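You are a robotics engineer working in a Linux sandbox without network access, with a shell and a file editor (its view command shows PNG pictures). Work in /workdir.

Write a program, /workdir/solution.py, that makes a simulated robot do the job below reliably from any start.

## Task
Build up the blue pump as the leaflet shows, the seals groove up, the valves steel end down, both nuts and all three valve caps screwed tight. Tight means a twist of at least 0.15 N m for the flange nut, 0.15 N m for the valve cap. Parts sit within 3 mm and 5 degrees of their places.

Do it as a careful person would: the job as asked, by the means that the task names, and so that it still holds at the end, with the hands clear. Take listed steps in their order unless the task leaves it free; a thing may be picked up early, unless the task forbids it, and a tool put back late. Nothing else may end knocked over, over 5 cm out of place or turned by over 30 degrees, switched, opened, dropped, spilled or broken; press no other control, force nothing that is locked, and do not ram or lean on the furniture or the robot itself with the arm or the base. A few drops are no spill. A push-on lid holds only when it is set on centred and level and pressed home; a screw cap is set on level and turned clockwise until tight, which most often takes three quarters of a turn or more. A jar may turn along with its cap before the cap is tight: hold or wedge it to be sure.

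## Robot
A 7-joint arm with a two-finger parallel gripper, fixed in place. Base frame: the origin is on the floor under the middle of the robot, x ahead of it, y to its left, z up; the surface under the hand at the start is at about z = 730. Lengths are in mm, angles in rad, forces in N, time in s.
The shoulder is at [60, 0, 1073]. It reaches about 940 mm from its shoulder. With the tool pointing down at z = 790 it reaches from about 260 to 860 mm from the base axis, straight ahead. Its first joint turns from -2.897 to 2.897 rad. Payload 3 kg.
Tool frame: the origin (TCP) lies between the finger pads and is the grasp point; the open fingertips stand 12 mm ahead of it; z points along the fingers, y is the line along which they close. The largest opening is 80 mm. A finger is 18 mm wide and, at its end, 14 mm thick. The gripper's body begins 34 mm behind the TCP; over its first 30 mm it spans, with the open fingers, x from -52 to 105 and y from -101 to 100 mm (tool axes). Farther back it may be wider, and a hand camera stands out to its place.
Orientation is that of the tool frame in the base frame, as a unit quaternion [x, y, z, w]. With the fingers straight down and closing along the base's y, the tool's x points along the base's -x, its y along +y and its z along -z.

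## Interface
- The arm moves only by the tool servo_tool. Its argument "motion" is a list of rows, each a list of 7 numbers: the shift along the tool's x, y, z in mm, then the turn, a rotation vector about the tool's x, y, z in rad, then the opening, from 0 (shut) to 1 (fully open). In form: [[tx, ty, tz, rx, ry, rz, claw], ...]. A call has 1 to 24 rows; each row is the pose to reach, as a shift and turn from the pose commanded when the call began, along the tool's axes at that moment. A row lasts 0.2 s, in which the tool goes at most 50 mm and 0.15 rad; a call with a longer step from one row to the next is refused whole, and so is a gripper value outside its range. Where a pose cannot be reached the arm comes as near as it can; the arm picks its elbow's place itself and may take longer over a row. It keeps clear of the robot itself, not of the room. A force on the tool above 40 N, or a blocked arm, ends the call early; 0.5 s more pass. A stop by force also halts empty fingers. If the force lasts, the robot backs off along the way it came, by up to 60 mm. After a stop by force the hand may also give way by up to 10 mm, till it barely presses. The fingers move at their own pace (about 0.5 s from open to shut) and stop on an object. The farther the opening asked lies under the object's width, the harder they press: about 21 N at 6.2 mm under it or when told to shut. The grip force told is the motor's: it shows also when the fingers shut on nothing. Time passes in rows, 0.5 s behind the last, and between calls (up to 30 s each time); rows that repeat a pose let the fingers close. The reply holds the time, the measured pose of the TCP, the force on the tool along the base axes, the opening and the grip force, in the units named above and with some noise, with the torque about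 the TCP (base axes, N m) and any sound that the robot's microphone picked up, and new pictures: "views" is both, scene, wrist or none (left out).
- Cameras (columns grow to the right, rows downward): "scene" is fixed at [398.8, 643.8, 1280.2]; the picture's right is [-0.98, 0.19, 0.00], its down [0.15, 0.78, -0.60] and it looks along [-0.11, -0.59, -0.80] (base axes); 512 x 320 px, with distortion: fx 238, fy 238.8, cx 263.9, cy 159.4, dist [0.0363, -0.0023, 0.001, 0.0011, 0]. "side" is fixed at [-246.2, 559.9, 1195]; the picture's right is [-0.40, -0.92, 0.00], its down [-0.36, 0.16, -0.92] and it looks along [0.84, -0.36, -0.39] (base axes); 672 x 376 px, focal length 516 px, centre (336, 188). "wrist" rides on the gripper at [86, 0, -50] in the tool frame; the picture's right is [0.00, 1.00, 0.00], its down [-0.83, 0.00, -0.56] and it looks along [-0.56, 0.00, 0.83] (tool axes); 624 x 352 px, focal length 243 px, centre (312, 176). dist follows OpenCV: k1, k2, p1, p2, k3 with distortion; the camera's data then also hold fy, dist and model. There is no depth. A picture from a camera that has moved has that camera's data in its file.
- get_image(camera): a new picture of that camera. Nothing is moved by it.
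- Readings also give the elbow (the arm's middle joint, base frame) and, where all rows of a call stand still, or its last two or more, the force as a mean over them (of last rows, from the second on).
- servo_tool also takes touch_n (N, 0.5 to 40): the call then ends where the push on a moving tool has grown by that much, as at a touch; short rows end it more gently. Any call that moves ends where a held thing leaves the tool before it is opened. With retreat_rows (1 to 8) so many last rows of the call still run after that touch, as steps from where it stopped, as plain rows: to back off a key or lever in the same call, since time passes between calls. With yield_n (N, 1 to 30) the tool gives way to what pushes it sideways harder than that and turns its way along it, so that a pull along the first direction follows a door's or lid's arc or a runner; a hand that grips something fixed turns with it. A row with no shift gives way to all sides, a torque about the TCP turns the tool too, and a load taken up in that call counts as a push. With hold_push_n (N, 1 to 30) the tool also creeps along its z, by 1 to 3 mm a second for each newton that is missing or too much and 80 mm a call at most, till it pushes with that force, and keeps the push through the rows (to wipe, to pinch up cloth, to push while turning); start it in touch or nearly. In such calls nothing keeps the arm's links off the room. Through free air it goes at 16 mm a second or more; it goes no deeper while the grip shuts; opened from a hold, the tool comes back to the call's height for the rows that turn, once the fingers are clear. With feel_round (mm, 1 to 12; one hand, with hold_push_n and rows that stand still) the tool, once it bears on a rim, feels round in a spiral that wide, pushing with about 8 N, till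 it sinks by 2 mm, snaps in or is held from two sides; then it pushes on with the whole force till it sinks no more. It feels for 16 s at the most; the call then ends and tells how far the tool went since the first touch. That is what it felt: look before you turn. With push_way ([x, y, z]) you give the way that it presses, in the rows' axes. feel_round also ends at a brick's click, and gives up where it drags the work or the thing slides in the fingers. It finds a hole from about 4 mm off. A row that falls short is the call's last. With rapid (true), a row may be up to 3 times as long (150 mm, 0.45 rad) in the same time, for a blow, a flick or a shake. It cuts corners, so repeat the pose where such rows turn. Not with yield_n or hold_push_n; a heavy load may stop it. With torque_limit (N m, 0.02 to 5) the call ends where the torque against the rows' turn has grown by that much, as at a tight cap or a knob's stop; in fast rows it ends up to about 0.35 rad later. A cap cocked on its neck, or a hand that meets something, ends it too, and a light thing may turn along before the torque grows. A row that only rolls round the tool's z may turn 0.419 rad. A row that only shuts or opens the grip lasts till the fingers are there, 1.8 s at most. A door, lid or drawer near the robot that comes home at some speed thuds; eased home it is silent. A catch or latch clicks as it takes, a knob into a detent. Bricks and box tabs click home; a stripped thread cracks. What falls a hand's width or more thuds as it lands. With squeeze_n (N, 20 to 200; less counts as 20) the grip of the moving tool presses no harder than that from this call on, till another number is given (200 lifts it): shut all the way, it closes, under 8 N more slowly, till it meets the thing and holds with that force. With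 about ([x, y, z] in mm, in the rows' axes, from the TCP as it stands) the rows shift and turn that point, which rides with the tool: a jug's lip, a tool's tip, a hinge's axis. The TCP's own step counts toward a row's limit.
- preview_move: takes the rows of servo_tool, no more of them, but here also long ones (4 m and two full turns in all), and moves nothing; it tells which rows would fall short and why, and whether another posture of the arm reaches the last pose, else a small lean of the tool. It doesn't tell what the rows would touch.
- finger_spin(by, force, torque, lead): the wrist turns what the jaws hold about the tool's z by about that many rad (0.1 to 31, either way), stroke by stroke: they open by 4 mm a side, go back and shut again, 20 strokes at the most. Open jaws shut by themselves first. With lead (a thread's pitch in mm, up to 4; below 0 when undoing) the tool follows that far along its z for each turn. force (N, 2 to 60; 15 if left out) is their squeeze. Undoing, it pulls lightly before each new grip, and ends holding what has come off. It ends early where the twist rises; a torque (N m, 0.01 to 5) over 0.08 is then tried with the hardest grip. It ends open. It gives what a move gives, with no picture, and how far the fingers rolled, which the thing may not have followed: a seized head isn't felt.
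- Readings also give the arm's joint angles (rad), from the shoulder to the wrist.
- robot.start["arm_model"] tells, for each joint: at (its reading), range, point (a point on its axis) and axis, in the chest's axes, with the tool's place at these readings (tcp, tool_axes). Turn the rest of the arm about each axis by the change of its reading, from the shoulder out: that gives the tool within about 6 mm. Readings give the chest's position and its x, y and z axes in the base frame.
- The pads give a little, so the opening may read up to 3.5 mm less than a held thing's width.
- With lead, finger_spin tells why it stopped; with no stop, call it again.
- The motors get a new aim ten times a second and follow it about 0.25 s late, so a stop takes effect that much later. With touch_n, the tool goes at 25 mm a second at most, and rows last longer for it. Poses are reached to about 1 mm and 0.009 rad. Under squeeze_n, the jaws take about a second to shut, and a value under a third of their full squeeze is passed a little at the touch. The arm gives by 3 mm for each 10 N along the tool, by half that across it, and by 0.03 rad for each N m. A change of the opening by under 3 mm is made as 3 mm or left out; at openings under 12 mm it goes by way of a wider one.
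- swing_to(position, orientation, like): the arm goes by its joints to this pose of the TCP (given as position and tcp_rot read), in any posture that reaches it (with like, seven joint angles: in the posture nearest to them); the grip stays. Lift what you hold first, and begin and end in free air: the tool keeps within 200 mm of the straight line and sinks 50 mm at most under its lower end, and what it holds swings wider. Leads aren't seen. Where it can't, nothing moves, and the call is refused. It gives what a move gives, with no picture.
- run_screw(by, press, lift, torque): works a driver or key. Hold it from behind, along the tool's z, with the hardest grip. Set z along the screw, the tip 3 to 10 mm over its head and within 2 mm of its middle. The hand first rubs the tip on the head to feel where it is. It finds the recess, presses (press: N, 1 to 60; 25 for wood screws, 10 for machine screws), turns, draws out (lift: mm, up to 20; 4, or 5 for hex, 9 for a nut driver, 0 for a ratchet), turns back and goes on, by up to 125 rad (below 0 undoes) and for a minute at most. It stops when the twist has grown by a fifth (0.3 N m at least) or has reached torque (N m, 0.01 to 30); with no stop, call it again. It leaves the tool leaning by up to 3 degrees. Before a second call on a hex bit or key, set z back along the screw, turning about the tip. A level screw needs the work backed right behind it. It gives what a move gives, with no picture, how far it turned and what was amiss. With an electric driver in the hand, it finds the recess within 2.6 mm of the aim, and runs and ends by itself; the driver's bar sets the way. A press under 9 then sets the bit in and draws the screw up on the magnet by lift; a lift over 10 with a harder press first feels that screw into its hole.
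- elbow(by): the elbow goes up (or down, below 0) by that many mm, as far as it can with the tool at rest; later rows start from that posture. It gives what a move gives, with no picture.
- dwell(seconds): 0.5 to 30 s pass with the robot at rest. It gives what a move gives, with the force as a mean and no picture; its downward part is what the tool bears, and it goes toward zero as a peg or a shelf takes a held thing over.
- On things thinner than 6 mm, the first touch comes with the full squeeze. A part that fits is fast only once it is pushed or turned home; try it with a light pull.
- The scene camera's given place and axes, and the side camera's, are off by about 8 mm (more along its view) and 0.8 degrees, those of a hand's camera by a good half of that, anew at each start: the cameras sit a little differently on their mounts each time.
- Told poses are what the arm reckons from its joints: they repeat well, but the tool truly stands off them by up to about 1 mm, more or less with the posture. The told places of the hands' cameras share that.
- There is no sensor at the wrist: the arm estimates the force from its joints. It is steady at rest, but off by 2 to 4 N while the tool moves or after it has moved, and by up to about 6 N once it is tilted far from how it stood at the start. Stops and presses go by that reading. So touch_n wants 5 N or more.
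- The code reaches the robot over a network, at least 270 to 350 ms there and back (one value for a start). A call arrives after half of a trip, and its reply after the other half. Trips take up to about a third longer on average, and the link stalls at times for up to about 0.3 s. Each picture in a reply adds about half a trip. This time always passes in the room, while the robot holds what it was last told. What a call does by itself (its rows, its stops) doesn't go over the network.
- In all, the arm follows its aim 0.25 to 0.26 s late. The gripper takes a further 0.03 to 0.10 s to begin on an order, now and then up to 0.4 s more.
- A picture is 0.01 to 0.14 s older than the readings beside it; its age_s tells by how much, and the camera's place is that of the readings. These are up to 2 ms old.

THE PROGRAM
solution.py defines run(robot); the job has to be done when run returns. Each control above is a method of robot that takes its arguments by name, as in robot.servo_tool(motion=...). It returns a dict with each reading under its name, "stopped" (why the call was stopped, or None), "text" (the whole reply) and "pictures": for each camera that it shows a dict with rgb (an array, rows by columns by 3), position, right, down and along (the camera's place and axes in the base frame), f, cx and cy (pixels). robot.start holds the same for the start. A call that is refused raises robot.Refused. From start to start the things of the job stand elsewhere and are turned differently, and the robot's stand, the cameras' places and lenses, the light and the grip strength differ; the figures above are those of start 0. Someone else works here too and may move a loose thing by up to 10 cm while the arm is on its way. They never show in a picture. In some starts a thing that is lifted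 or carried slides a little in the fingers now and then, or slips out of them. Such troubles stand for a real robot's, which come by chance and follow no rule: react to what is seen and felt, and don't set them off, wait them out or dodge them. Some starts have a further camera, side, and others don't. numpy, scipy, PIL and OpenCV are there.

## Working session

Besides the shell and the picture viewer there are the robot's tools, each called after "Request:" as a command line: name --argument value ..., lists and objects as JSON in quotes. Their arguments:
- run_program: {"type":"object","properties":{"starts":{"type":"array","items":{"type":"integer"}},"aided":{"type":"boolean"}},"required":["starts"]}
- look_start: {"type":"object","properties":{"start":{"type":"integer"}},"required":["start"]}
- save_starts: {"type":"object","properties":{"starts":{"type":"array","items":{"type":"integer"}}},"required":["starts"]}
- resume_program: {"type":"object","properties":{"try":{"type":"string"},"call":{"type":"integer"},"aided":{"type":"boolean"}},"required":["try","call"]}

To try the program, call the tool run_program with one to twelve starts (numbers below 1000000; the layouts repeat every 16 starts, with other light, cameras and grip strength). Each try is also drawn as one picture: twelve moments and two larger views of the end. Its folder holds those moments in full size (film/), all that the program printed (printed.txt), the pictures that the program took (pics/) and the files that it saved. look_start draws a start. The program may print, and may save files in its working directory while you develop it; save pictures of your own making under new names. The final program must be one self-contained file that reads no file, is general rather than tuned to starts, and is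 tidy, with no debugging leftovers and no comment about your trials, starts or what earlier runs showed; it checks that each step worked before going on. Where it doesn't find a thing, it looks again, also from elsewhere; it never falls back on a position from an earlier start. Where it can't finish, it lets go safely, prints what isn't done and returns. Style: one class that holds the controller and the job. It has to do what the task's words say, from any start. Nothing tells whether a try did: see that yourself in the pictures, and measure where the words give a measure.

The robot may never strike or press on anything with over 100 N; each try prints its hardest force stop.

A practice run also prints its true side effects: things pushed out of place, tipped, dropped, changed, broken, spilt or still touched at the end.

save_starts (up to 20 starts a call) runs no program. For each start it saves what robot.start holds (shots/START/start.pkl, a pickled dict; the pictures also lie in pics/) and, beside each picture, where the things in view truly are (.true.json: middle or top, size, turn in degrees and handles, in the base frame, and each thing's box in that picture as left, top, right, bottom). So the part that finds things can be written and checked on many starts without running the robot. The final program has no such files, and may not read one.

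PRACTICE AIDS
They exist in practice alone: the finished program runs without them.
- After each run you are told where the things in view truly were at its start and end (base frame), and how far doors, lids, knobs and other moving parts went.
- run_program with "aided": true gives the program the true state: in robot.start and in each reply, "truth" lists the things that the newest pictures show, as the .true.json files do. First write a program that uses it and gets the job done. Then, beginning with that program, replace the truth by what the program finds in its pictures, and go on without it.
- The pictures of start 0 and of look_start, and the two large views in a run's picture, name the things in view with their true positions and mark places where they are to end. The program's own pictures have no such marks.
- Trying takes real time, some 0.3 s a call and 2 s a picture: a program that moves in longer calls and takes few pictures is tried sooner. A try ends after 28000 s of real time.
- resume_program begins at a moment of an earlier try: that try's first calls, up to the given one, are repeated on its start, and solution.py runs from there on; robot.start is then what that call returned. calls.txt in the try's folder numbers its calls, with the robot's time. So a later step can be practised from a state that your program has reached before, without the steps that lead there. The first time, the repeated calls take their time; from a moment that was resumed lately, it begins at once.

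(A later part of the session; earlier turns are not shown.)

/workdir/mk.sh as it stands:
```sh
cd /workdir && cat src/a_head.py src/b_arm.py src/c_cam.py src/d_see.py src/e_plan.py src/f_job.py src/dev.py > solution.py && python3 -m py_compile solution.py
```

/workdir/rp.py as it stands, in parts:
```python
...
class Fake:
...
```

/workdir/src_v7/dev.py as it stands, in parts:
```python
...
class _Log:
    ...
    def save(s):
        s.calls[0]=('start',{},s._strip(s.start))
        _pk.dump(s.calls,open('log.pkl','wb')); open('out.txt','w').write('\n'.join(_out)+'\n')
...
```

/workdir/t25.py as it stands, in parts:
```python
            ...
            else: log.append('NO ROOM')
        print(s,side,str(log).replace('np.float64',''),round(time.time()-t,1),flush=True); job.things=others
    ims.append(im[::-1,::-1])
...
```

Request:
run_program --starts '[10,14]' --aided true

```text
start 10: the program ran to its end; ended at 749 s after 435 calls; force stops 0; side effects: none; picture: runs/059_start10/film.png
truly, at the start (base frame, mm): alloy pump head middle [446.0, -134.0, 755.0], turned -95.0 degrees; hollow dowel middle [455.0, 92.0, 736.0], turned 12.0 degrees; hollow dowel middle [373.0, -117.0, 736.0], turned -102.0 degrees; seal retainer middle [374.0, -203.0, 735.0], turned -5.0 degrees; cup seal middle [376.0, -9.0, 734.0], turned 70.0 degrees; cage valve middle [434.0, -311.0, 742.0], turned -93.0 degrees; seal retainer middle [627.0, -257.0, 735.0], turned 148.0 degrees; cup seal middle [665.0, -75.0, 734.0], turned 161.0 degrees; cage valve middle [508.0, -319.0, 742.0], turned -30.0 degrees; seal retainer middle [661.0, -135.0, 735.0], turned -41.0 degrees; cup seal middle [654.0, -19.0, 734.0], turned -177.0 degrees; cage valve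 middle [650.0, -309.0, 742.0], turned -75.0 degrees; flange nut middle [654.0, -197.0, 737.0], turned -175.0 degrees; flange nut middle [744.0, -459.0, 737.0], turned -17.0 degrees; valve cap middle [354.0, -398.0, 739.0], turned -8.0 degrees; valve cap middle [415.0, -425.0, 739.0], turned -95.0 degrees
truly, at the end (base frame, mm): alloy pump head middle [446.0, -134.0, 755.0], turned -95.0 degrees; hollow dowel middle [455.0, 92.0, 736.0], turned 12.0 degrees; hollow dowel middle [373.0, -117.0, 736.0], turned -102.0 degrees; seal retainer middle [374.0, -203.0, 735.0], turned -5.0 degrees; cup seal middle [376.0, -9.0, 734.0], turned 70.0 degrees; cage valve middle [382.0, -290.0, 742.0], turned -144.0 degrees; seal retainer middle [627.0, -257.0, 735.0], turned 148.0 degrees; cup seal middle [665.0, -75.0, 734.0], turned 161.0 degrees; cage valve middle [508.0, -319.0, 742.0], turned -30.0 degrees; seal retainer middle [661.0, -135.0, 735.0], turned -41.0 degrees; cup seal middle [654.0, -19.0, 734.0], turned -177.0 degrees; cage valve middle [650.0, -309.0, 742.0], turned -75.0 degrees; flange nut middle [654.0, -197.0, 737.0], turned -175.0 degrees; flange nut middle [744.0, -459.0, 737.0], turned -17.0 degrees; valve cap middle [511.0, 18.0, 739.0], turned 129.0 degrees; valve cap middle [415.0, -425.0, 739.0], turned -95.0 degrees

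start 14: the program ran to its end; ended at 1286 s after 766 calls; force stops 0; side effects: none; picture: runs/059_start14/film.png
truly, at the start (base frame, mm): alloy pump head middle [445.0, 205.0, 755.0], turned -45.0 degrees; hollow dowel middle [603.0, 374.0, 736.0], turned 62.0 degrees; hollow dowel middle [334.0, 477.0, 736.0], turned -135.0 degrees; seal retainer middle [361.0, 381.0, 735.0], turned -48.0 degrees; cup seal middle [248.0, 301.0, 734.0], turned 125.0 degrees; cage valve middle [638.0, 18.0, 742.0], turned -45.0 degrees; seal retainer middle [348.0, 216.0, 735.0], turned -31.0 degrees; cup seal middle [476.0, 459.0, 734.0], turned 159.0 degrees; cage valve middle [702.0, 145.0, 742.0], turned 29.0 degrees; seal retainer middle [224.0, 388.0, 735.0], turned -3.0 degrees; cup seal middle [651.0, 345.0, 734.0], turned -39.0 degrees; cage valve middle [677.0, 217.0, 742.0], turned -44.0 degrees; flange nut middle [776.0, 186.0, 737.0], turned -93.0 degrees; flange nut middle [869.0, 238.0, 737.0], turned 32.0 degrees; valve cap middle [425.0, 118.0, 739.0], turned 58.0 degrees; valve cap middle [643.0, 189.0, 739.0], turned 108.0 degrees
truly, at the end (base frame, mm): alloy pump head middle [445.0, 205.0, 755.0], turned -45.0 degrees; hollow dowel middle [603.0, 374.0, 736.0], turned 62.0 degrees; hollow dowel middle [594.0, 116.0, 736.0], turned -75.0 degrees; seal retainer middle [361.0, 381.0, 735.0], turned -48.0 degrees; cup seal middle [248.0, 301.0, 734.0], turned 125.0 degrees; cage valve middle [638.0, 18.0, 742.0], turned -45.0 degrees; seal retainer middle [348.0, 216.0, 735.0], turned -31.0 degrees; cup seal middle [476.0, 459.0, 734.0], turned 159.0 degrees; cage valve middle [392.0, 465.0, 742.0], turned -21.0 degrees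; seal retainer middle [224.0, 388.0, 735.0], turned -3.0 degrees; cup seal middle [651.0, 345.0, 734.0], turned -39.0 degrees; cage valve middle [677.0, 217.0, 742.0], turned -44.0 degrees; flange nut middle [531.0, 57.0, 737.0], turned -56.0 degrees; flange nut middle [869.0, 238.0, 737.0], turned 32.0 degrees; valve cap middle [425.0, 118.0, 739.0], turned 58.0 degrees; valve cap middle [643.0, 189.0, 739.0], turned 108.0 degrees
```

```bash
cd /workdir && sh mk.sh; for r in runs/059_*; do echo == $r; grep -E "^inspect|FAR|SKEW|ASIDE|GOT|GAVE|MADE|MISSED|skewed|   aside|^pick|!! [0-9r]" $r/out.txt | sed -E "s/array//; s/np.float64//g" | cut -c1-170; done
```

```text
== runs/059_start10
inspect 81 [ 745.97 -461.21] 4 ('nut', 0.0, ([ 743.69, -459.11]), (0.71), (0.76)) true [744.0, -459.0, 737.0] yaw -17.0 tilt 0 z [730.0, 744.0]
FAR nut [ 743.69 -459.11  730.  ]
pick 81 valve [ 433.58 -311.33] yaw 0.09 [0. 0. 0.] 12
pick 105 valve [ 382.9 -290.7] yaw 7.07 [ 0.  -0.5  0. ] 12
  MISSED 0.0 27.4
inspect 156 [ 351.83 -247.63] 3 ('valve', 0.0, ([ 351.91, -247.78]), (0.0), (0.57)) true [352.0, -248.0, 742.0] yaw -98.0 tilt 0 z [730.0, 754.0]
pick 156 valve [ 351.91 -247.78] yaw 0.79 [0. 0. 0.] 12
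GOT valve 1 170
pick 181 cap [ 353.79 -397.89] yaw 6.13 [0. 0. 0.] 12
pick 208 cap [511.1  18.1] yaw 1.83 [0.  0.9 0. ] 10
MADE cap 0 180 [ 8.3 -6.2]
inspect 282 [627.07  51.53] 4 ('cap', 3.14, ([624.94,  50.61]), (0.0), (0.64)) true [625.0, 51.0, 739.0] yaw -4.0 tilt 180 z [730.0, 749.0]
pick 282 cap [624.94  50.61] yaw 0.26 [0.  0.9 0. ] 12
inspect 347 [612.82  60.59] 4 ('cap', 1.57, ([614.36,  61.41]), (2.61), (0.56)) true [615.0, 62.0, 742.0] yaw 59.0 tilt 90 z [724.0, 760.0]
pick 347 cap [614.36  61.41] yaw 5.75 [ 0.  -0.5  0. ] 8.5
inspect 412 [511.26  15.07] 4 ('cap', 0.0, ([510.24,  16.19]), (0.18), (0.67)) true [511.0, 16.0, 739.0] yaw 130.0 tilt 0 z [730.0, 749.0]
pick 412 cap [510.24  16.19] yaw 1.23 [0. 0. 0.] 12
GOT cap 0 425
== runs/059_start14
inspect 81 [872.08 235.69] 4 ('nut', 0.0, ([868.62, 237.48]), (0.55), (0.64)) true [869.0, 238.0, 737.0] yaw 32.0 tilt 0 z [730.0, 744.0]
FAR nut [868.62 237.48 730.  ]
pick 81 dowel [335.62 475.14] yaw 1.92 [0. 0. 0.] 12
pick 108 dowel [593.1 112.7] yaw 7.85 [ 0.  -0.5  0. ] 12
MADE dowel 0 90 [-7.8  7. ]
inspect 173 [284.59 362.15] 4 ('dowel', 1.57, ([284.58, 361.86]), (8.69), (0.44)) true [284.0, 362.0, 738.0] yaw 45.0 tilt 90 z [727.0, 748.0]
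pick 173 dowel [284.58 361.86] yaw 9.29 [0.08 0.   0.  ] 12
   skewed 183 [284.2 362.  762. ] w 17.2 22.8 ([283.0, 361.0, 753.0], 90, [743.0, 764.0])
SKEW dowel 0.6 0.08 True 17.2
ASIDE [593.  114.2 730. ] 11.78
   aside 194 [592.8 113.5 777.3] w 27.2 0.0 ([595.0, 115.0, 738.0], 90, [727.0, 748.0])
pick 195 dowel [593.  114.2] yaw 14.92 [ 0.  -0.5  0. ] 11.5
inspect 260 [587.97 120.35] 4 ('dowel', 0.0, ([587.02, 120.45]), (0.0), (0.73)) true [587.0, 121.0, 736.0] yaw -66.0 tilt 180 z [730.0, 742.0]
pick 260 dowel [587.02 120.45] yaw 2.18 [0. 0. 0.] 12
GOT dowel 180 273
pick 283 nut [777.52 185.55] yaw 1.42 [0. 0. 0.] 12
pick 309 nut [531.4  56.5] yaw 7.85 [ 0.  -0.5  0. ] 12
MADE nut 0 108 [-1.5 -1.9]
inspect 375 [564.6   11.42] 3 ('nut', 1.88, ([562.5 ,  13.36]), (1.38), (0.55)) true [562.0, 14.0, 740.0] yaw 139.0 tilt 108 z [722.0, 758.0]
pick 375 nut [562.5   13.36] yaw 0.93 [0. 0. 0.] 12
   skewed 385 [562.1  13.8 760.5] w 23.8 22.5 ([561.0, 15.0, 754.0], 108, [737.0, 772.0])
SKEW nut -0.45 0.0 True 23.8
ASIDE [529.2  57.9 730. ] 5.5
   aside 397 [528.6  58.7 776.3] w 33.8 0.0 ([530.0, 59.0, 740.0], 108, [722.0, 758.0])
pick 398 nut [529.2  57.9] yaw 8.64 [ 0.  -0.5  0. ] 12
inspect 465 [534.66  60.44] 4 ('nut', 0.0, ([534.24,  60.51]), (0.67), (0.76)) true [533.0, 61.0, 737.0] yaw -24.0 tilt 0 z [730.0, 744.0]
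pick 465 nut [534.24  60.51] yaw 1.72 [0. 0. 0.] 12
GOT nut 0 477
pick 486 valve [703.21 143.99] yaw 1.4 [0. 0. 0.] 12
pick 511 valve [392.  464.2] yaw 0.79 [0.  0.9 0. ] 10
MADE valve 0 90 [-4.4  1. ]
inspect 576 [181.35 471.05] 4 None None
inspect 593 [672.08 107.58] 4 ('valve', 1.57, ([669.  , 108.43]), (0.33), (0.48)) true [668.0, 109.0, 738.0] yaw 105.0 tilt 90 z [728.0, 748.0]
pick 593 valve [669.   108.43] yaw 0.63 [0.16 0.   0.  ] 12
   skewed 605 [668.4 108.6 762.9] w 14.6 23.2 ([673.0, 115.0, 753.0], 90, [742.0, 764.0])
SKEW valve 0.3 0.16 True 14.6
ASIDE [392.6 464.7 730. ] 3.4
   aside 618 [392.4 463.9 776.1] w 27.7 0.0 ([386.0, 463.0, 738.0], 90, [727.0, 749.0])
pick 619 valve [392.6 464.7] yaw 6.54 [ 0.  -0.5  0. ] 11.5
inspect 684 [403.39 475.28] 4 ('valve', 1.57, ([403.72, 475.26]), (0.85), (0.55)) true [403.0, 475.0, 738.0] yaw -42.0 tilt 90 z [727.0, 749.0]
pick 684 valve [403.72 475.26] yaw 0.85 [0.  0.9 0. ] 12
inspect 746 [398.57 464.03] 4 ('valve', 0.0, ([398.72, 464.89]), (0.0), (0.62)) true [398.0, 465.0, 742.0] yaw -15.0 tilt 0 z [730.0, 754.0]
pick 746 valve [398.72 464.89] yaw 1.75 [0. 0. 0.] 12
GOT valve 1 758
```

```bash
cd /workdir && ls v | grep -i leaf | head; ls runs/058_start126/pics | head -12; python3 - <<'E'
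from PIL import Image
import glob
fs=sorted(glob.glob('/workdir/runs/058_start126/pics/*wrist.png'))
ims=[Image.open(f) for f in (fs[1],fs[2],fs[19],fs[20])]
W=Image.new('RGB',(1248,704))
for i,im in enumerate(ims): W.paste(im,((i%2)*624,(i//2)*352))
W.save('/workdir/v/leafchk.png')
E
```

```text
000_scene.json
000_scene.png
000_side.json
000_side.png
000_wrist.json
000_wrist.png
001_scene.json
001_scene.png
003_wrist.json
003_wrist.png
005_wrist.json
005_wrist.png
```

View /workdir/v/leafchk.png

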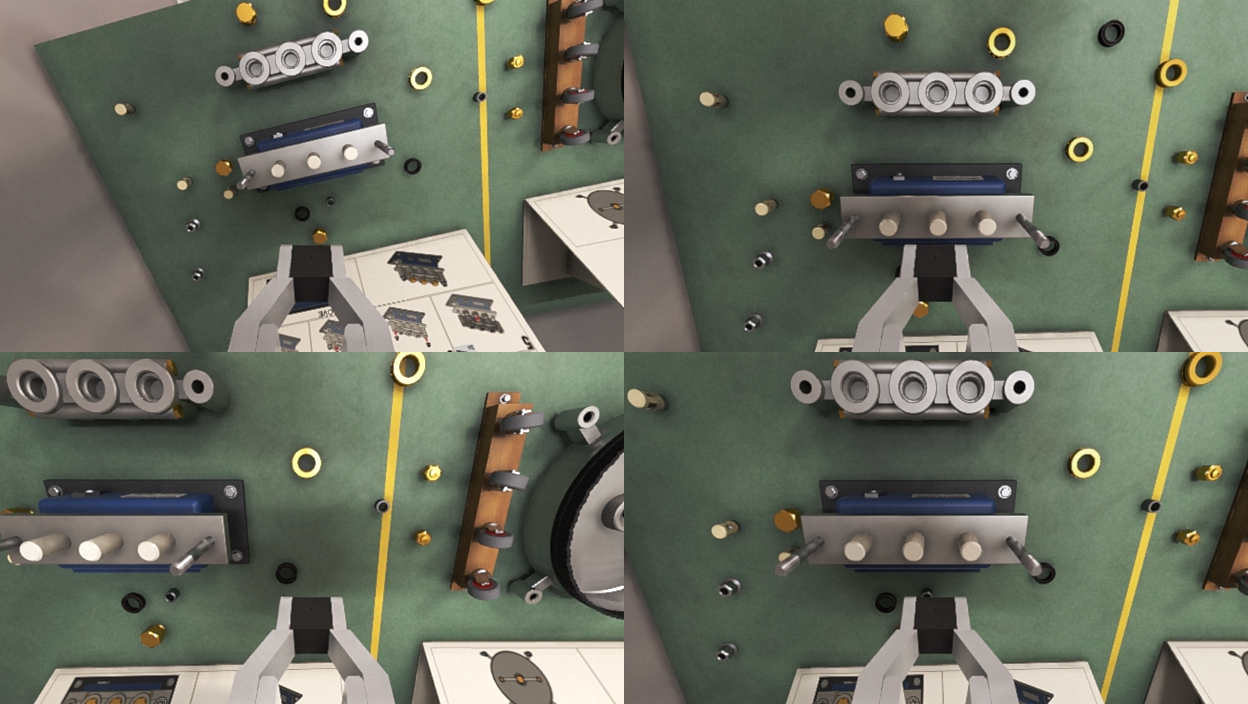

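```bash
cd /workdir && python3 - <<'E'
from rp import *
import math
f=Fake('runs/058_start126'); W=[x for x in f.shots if x[0]=='wrist']
tgt=np.array([737,542,863.]); best=[]
for x in W:
    p=x[2]; d=tgt-np.array(p['position']); c=d@np.array(p['along'])/np.linalg.norm(d); best.append((c,x[1]))
best.sort(reverse=True); print(best[:3])
ims=[Image.open(b[1]).resize((1248,704),Image.LANCZOS) for b in best[:1]]
ims[0].save('v/leafchk.png')
E
```

```text
[(np.float64(0.7663930431243849), 'runs/058_start126/pics/003_wrist.png'), (np.float64(0.6932993819366509), 'runs/058_start126/pics/030_wrist.png'), (np.float64(0.6797895825216065), 'runs/058_start126/pics/825_wrist.png')]
```

View /workdir/v/leafchk.png

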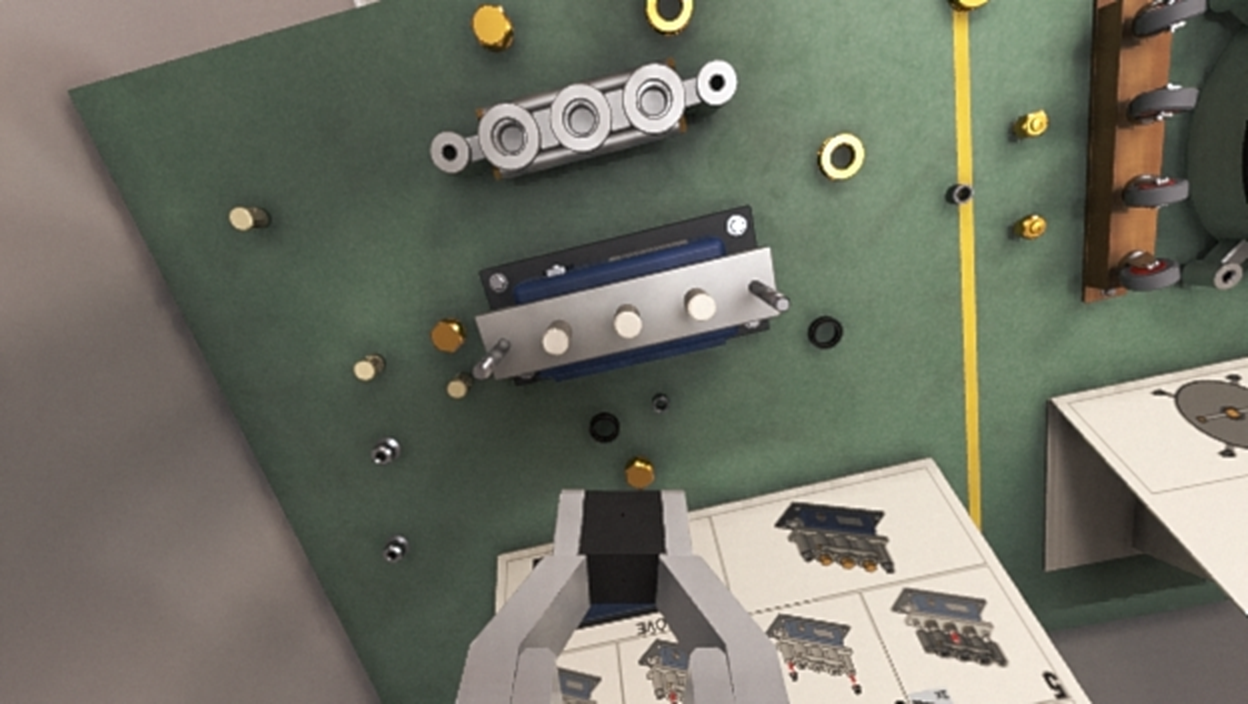

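```bash
cd /workdir && ls v | head -80 | tr '\n' ' '; python3 - <<'E'
from PIL import Image
im=Image.open('/workdir/runs/058_start126/pics/000_side.png'); print(im.size)
im.resize((1344,752),Image.LANCZOS).save('/workdir/v/leafchk.png')
E
```

```text
F.pkl a.png b.png cal0.json cal1.json cal2.json cal3.json cal4.json cal5.json cal6.json cal8.json d12.png d8.png ds.pkl fd.pkl h56.png ih.pkl leafchk.png m.png maps.pkl mb.png mb_050_start54.pkl mb_050_start55.pkl mb_050_start56.pkl mb_050_start58.pkl mb_050_start59.pkl mb_050_start62.pkl mb_050_start69.pkl mb_050_start73.pkl mb_050_start76.pkl mb_050_start77.pkl mb_051_start49.pkl mb_051_start51.pkl mb_051_start57.pkl mb_051_start61.pkl mb_052_start100.pkl mb_052_start102.pkl mb_052_start103.pkl mb_052_start105.pkl mb_052_start108.pkl mb_052_start109.pkl mb_052_start110.pkl mb_052_start111.pkl mb_052_start112.pkl mb_052_start113.pkl mb_052_start114.pkl mb_052_start115.pkl mb_057_start100.pkl mb_057_start102.pkl mb_057_start103.pkl mb_057_start105.pkl mb_057_start110.pkl mb_057_start112.pkl mb_057_start113.pkl mb_057_start115.pkl mb_057_start36.pkl mb_057_start56.pkl mb_057_start61.pkl mb_057_start73.pkl scene0.png scene1.png side0.png side1.png st_025_start10_111.pkl st_025_start13_121.pkl st_025_start14_113.pkl st_025_start2_107.pkl st_025_start4_112.pkl st_025_start9_113.pkl st_026_start25_114.pkl st_026_start25_616.pkl st_026_start28_131.pkl st_026_start29_106.pkl st_026_start31_127.pkl st_026_start31_461.pkl st_026_start31_465.pkl st_026_start31_479.pkl st_039_start31_0.pkl st_057_start56_455.pkl wrist0.png (672, 376)
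```

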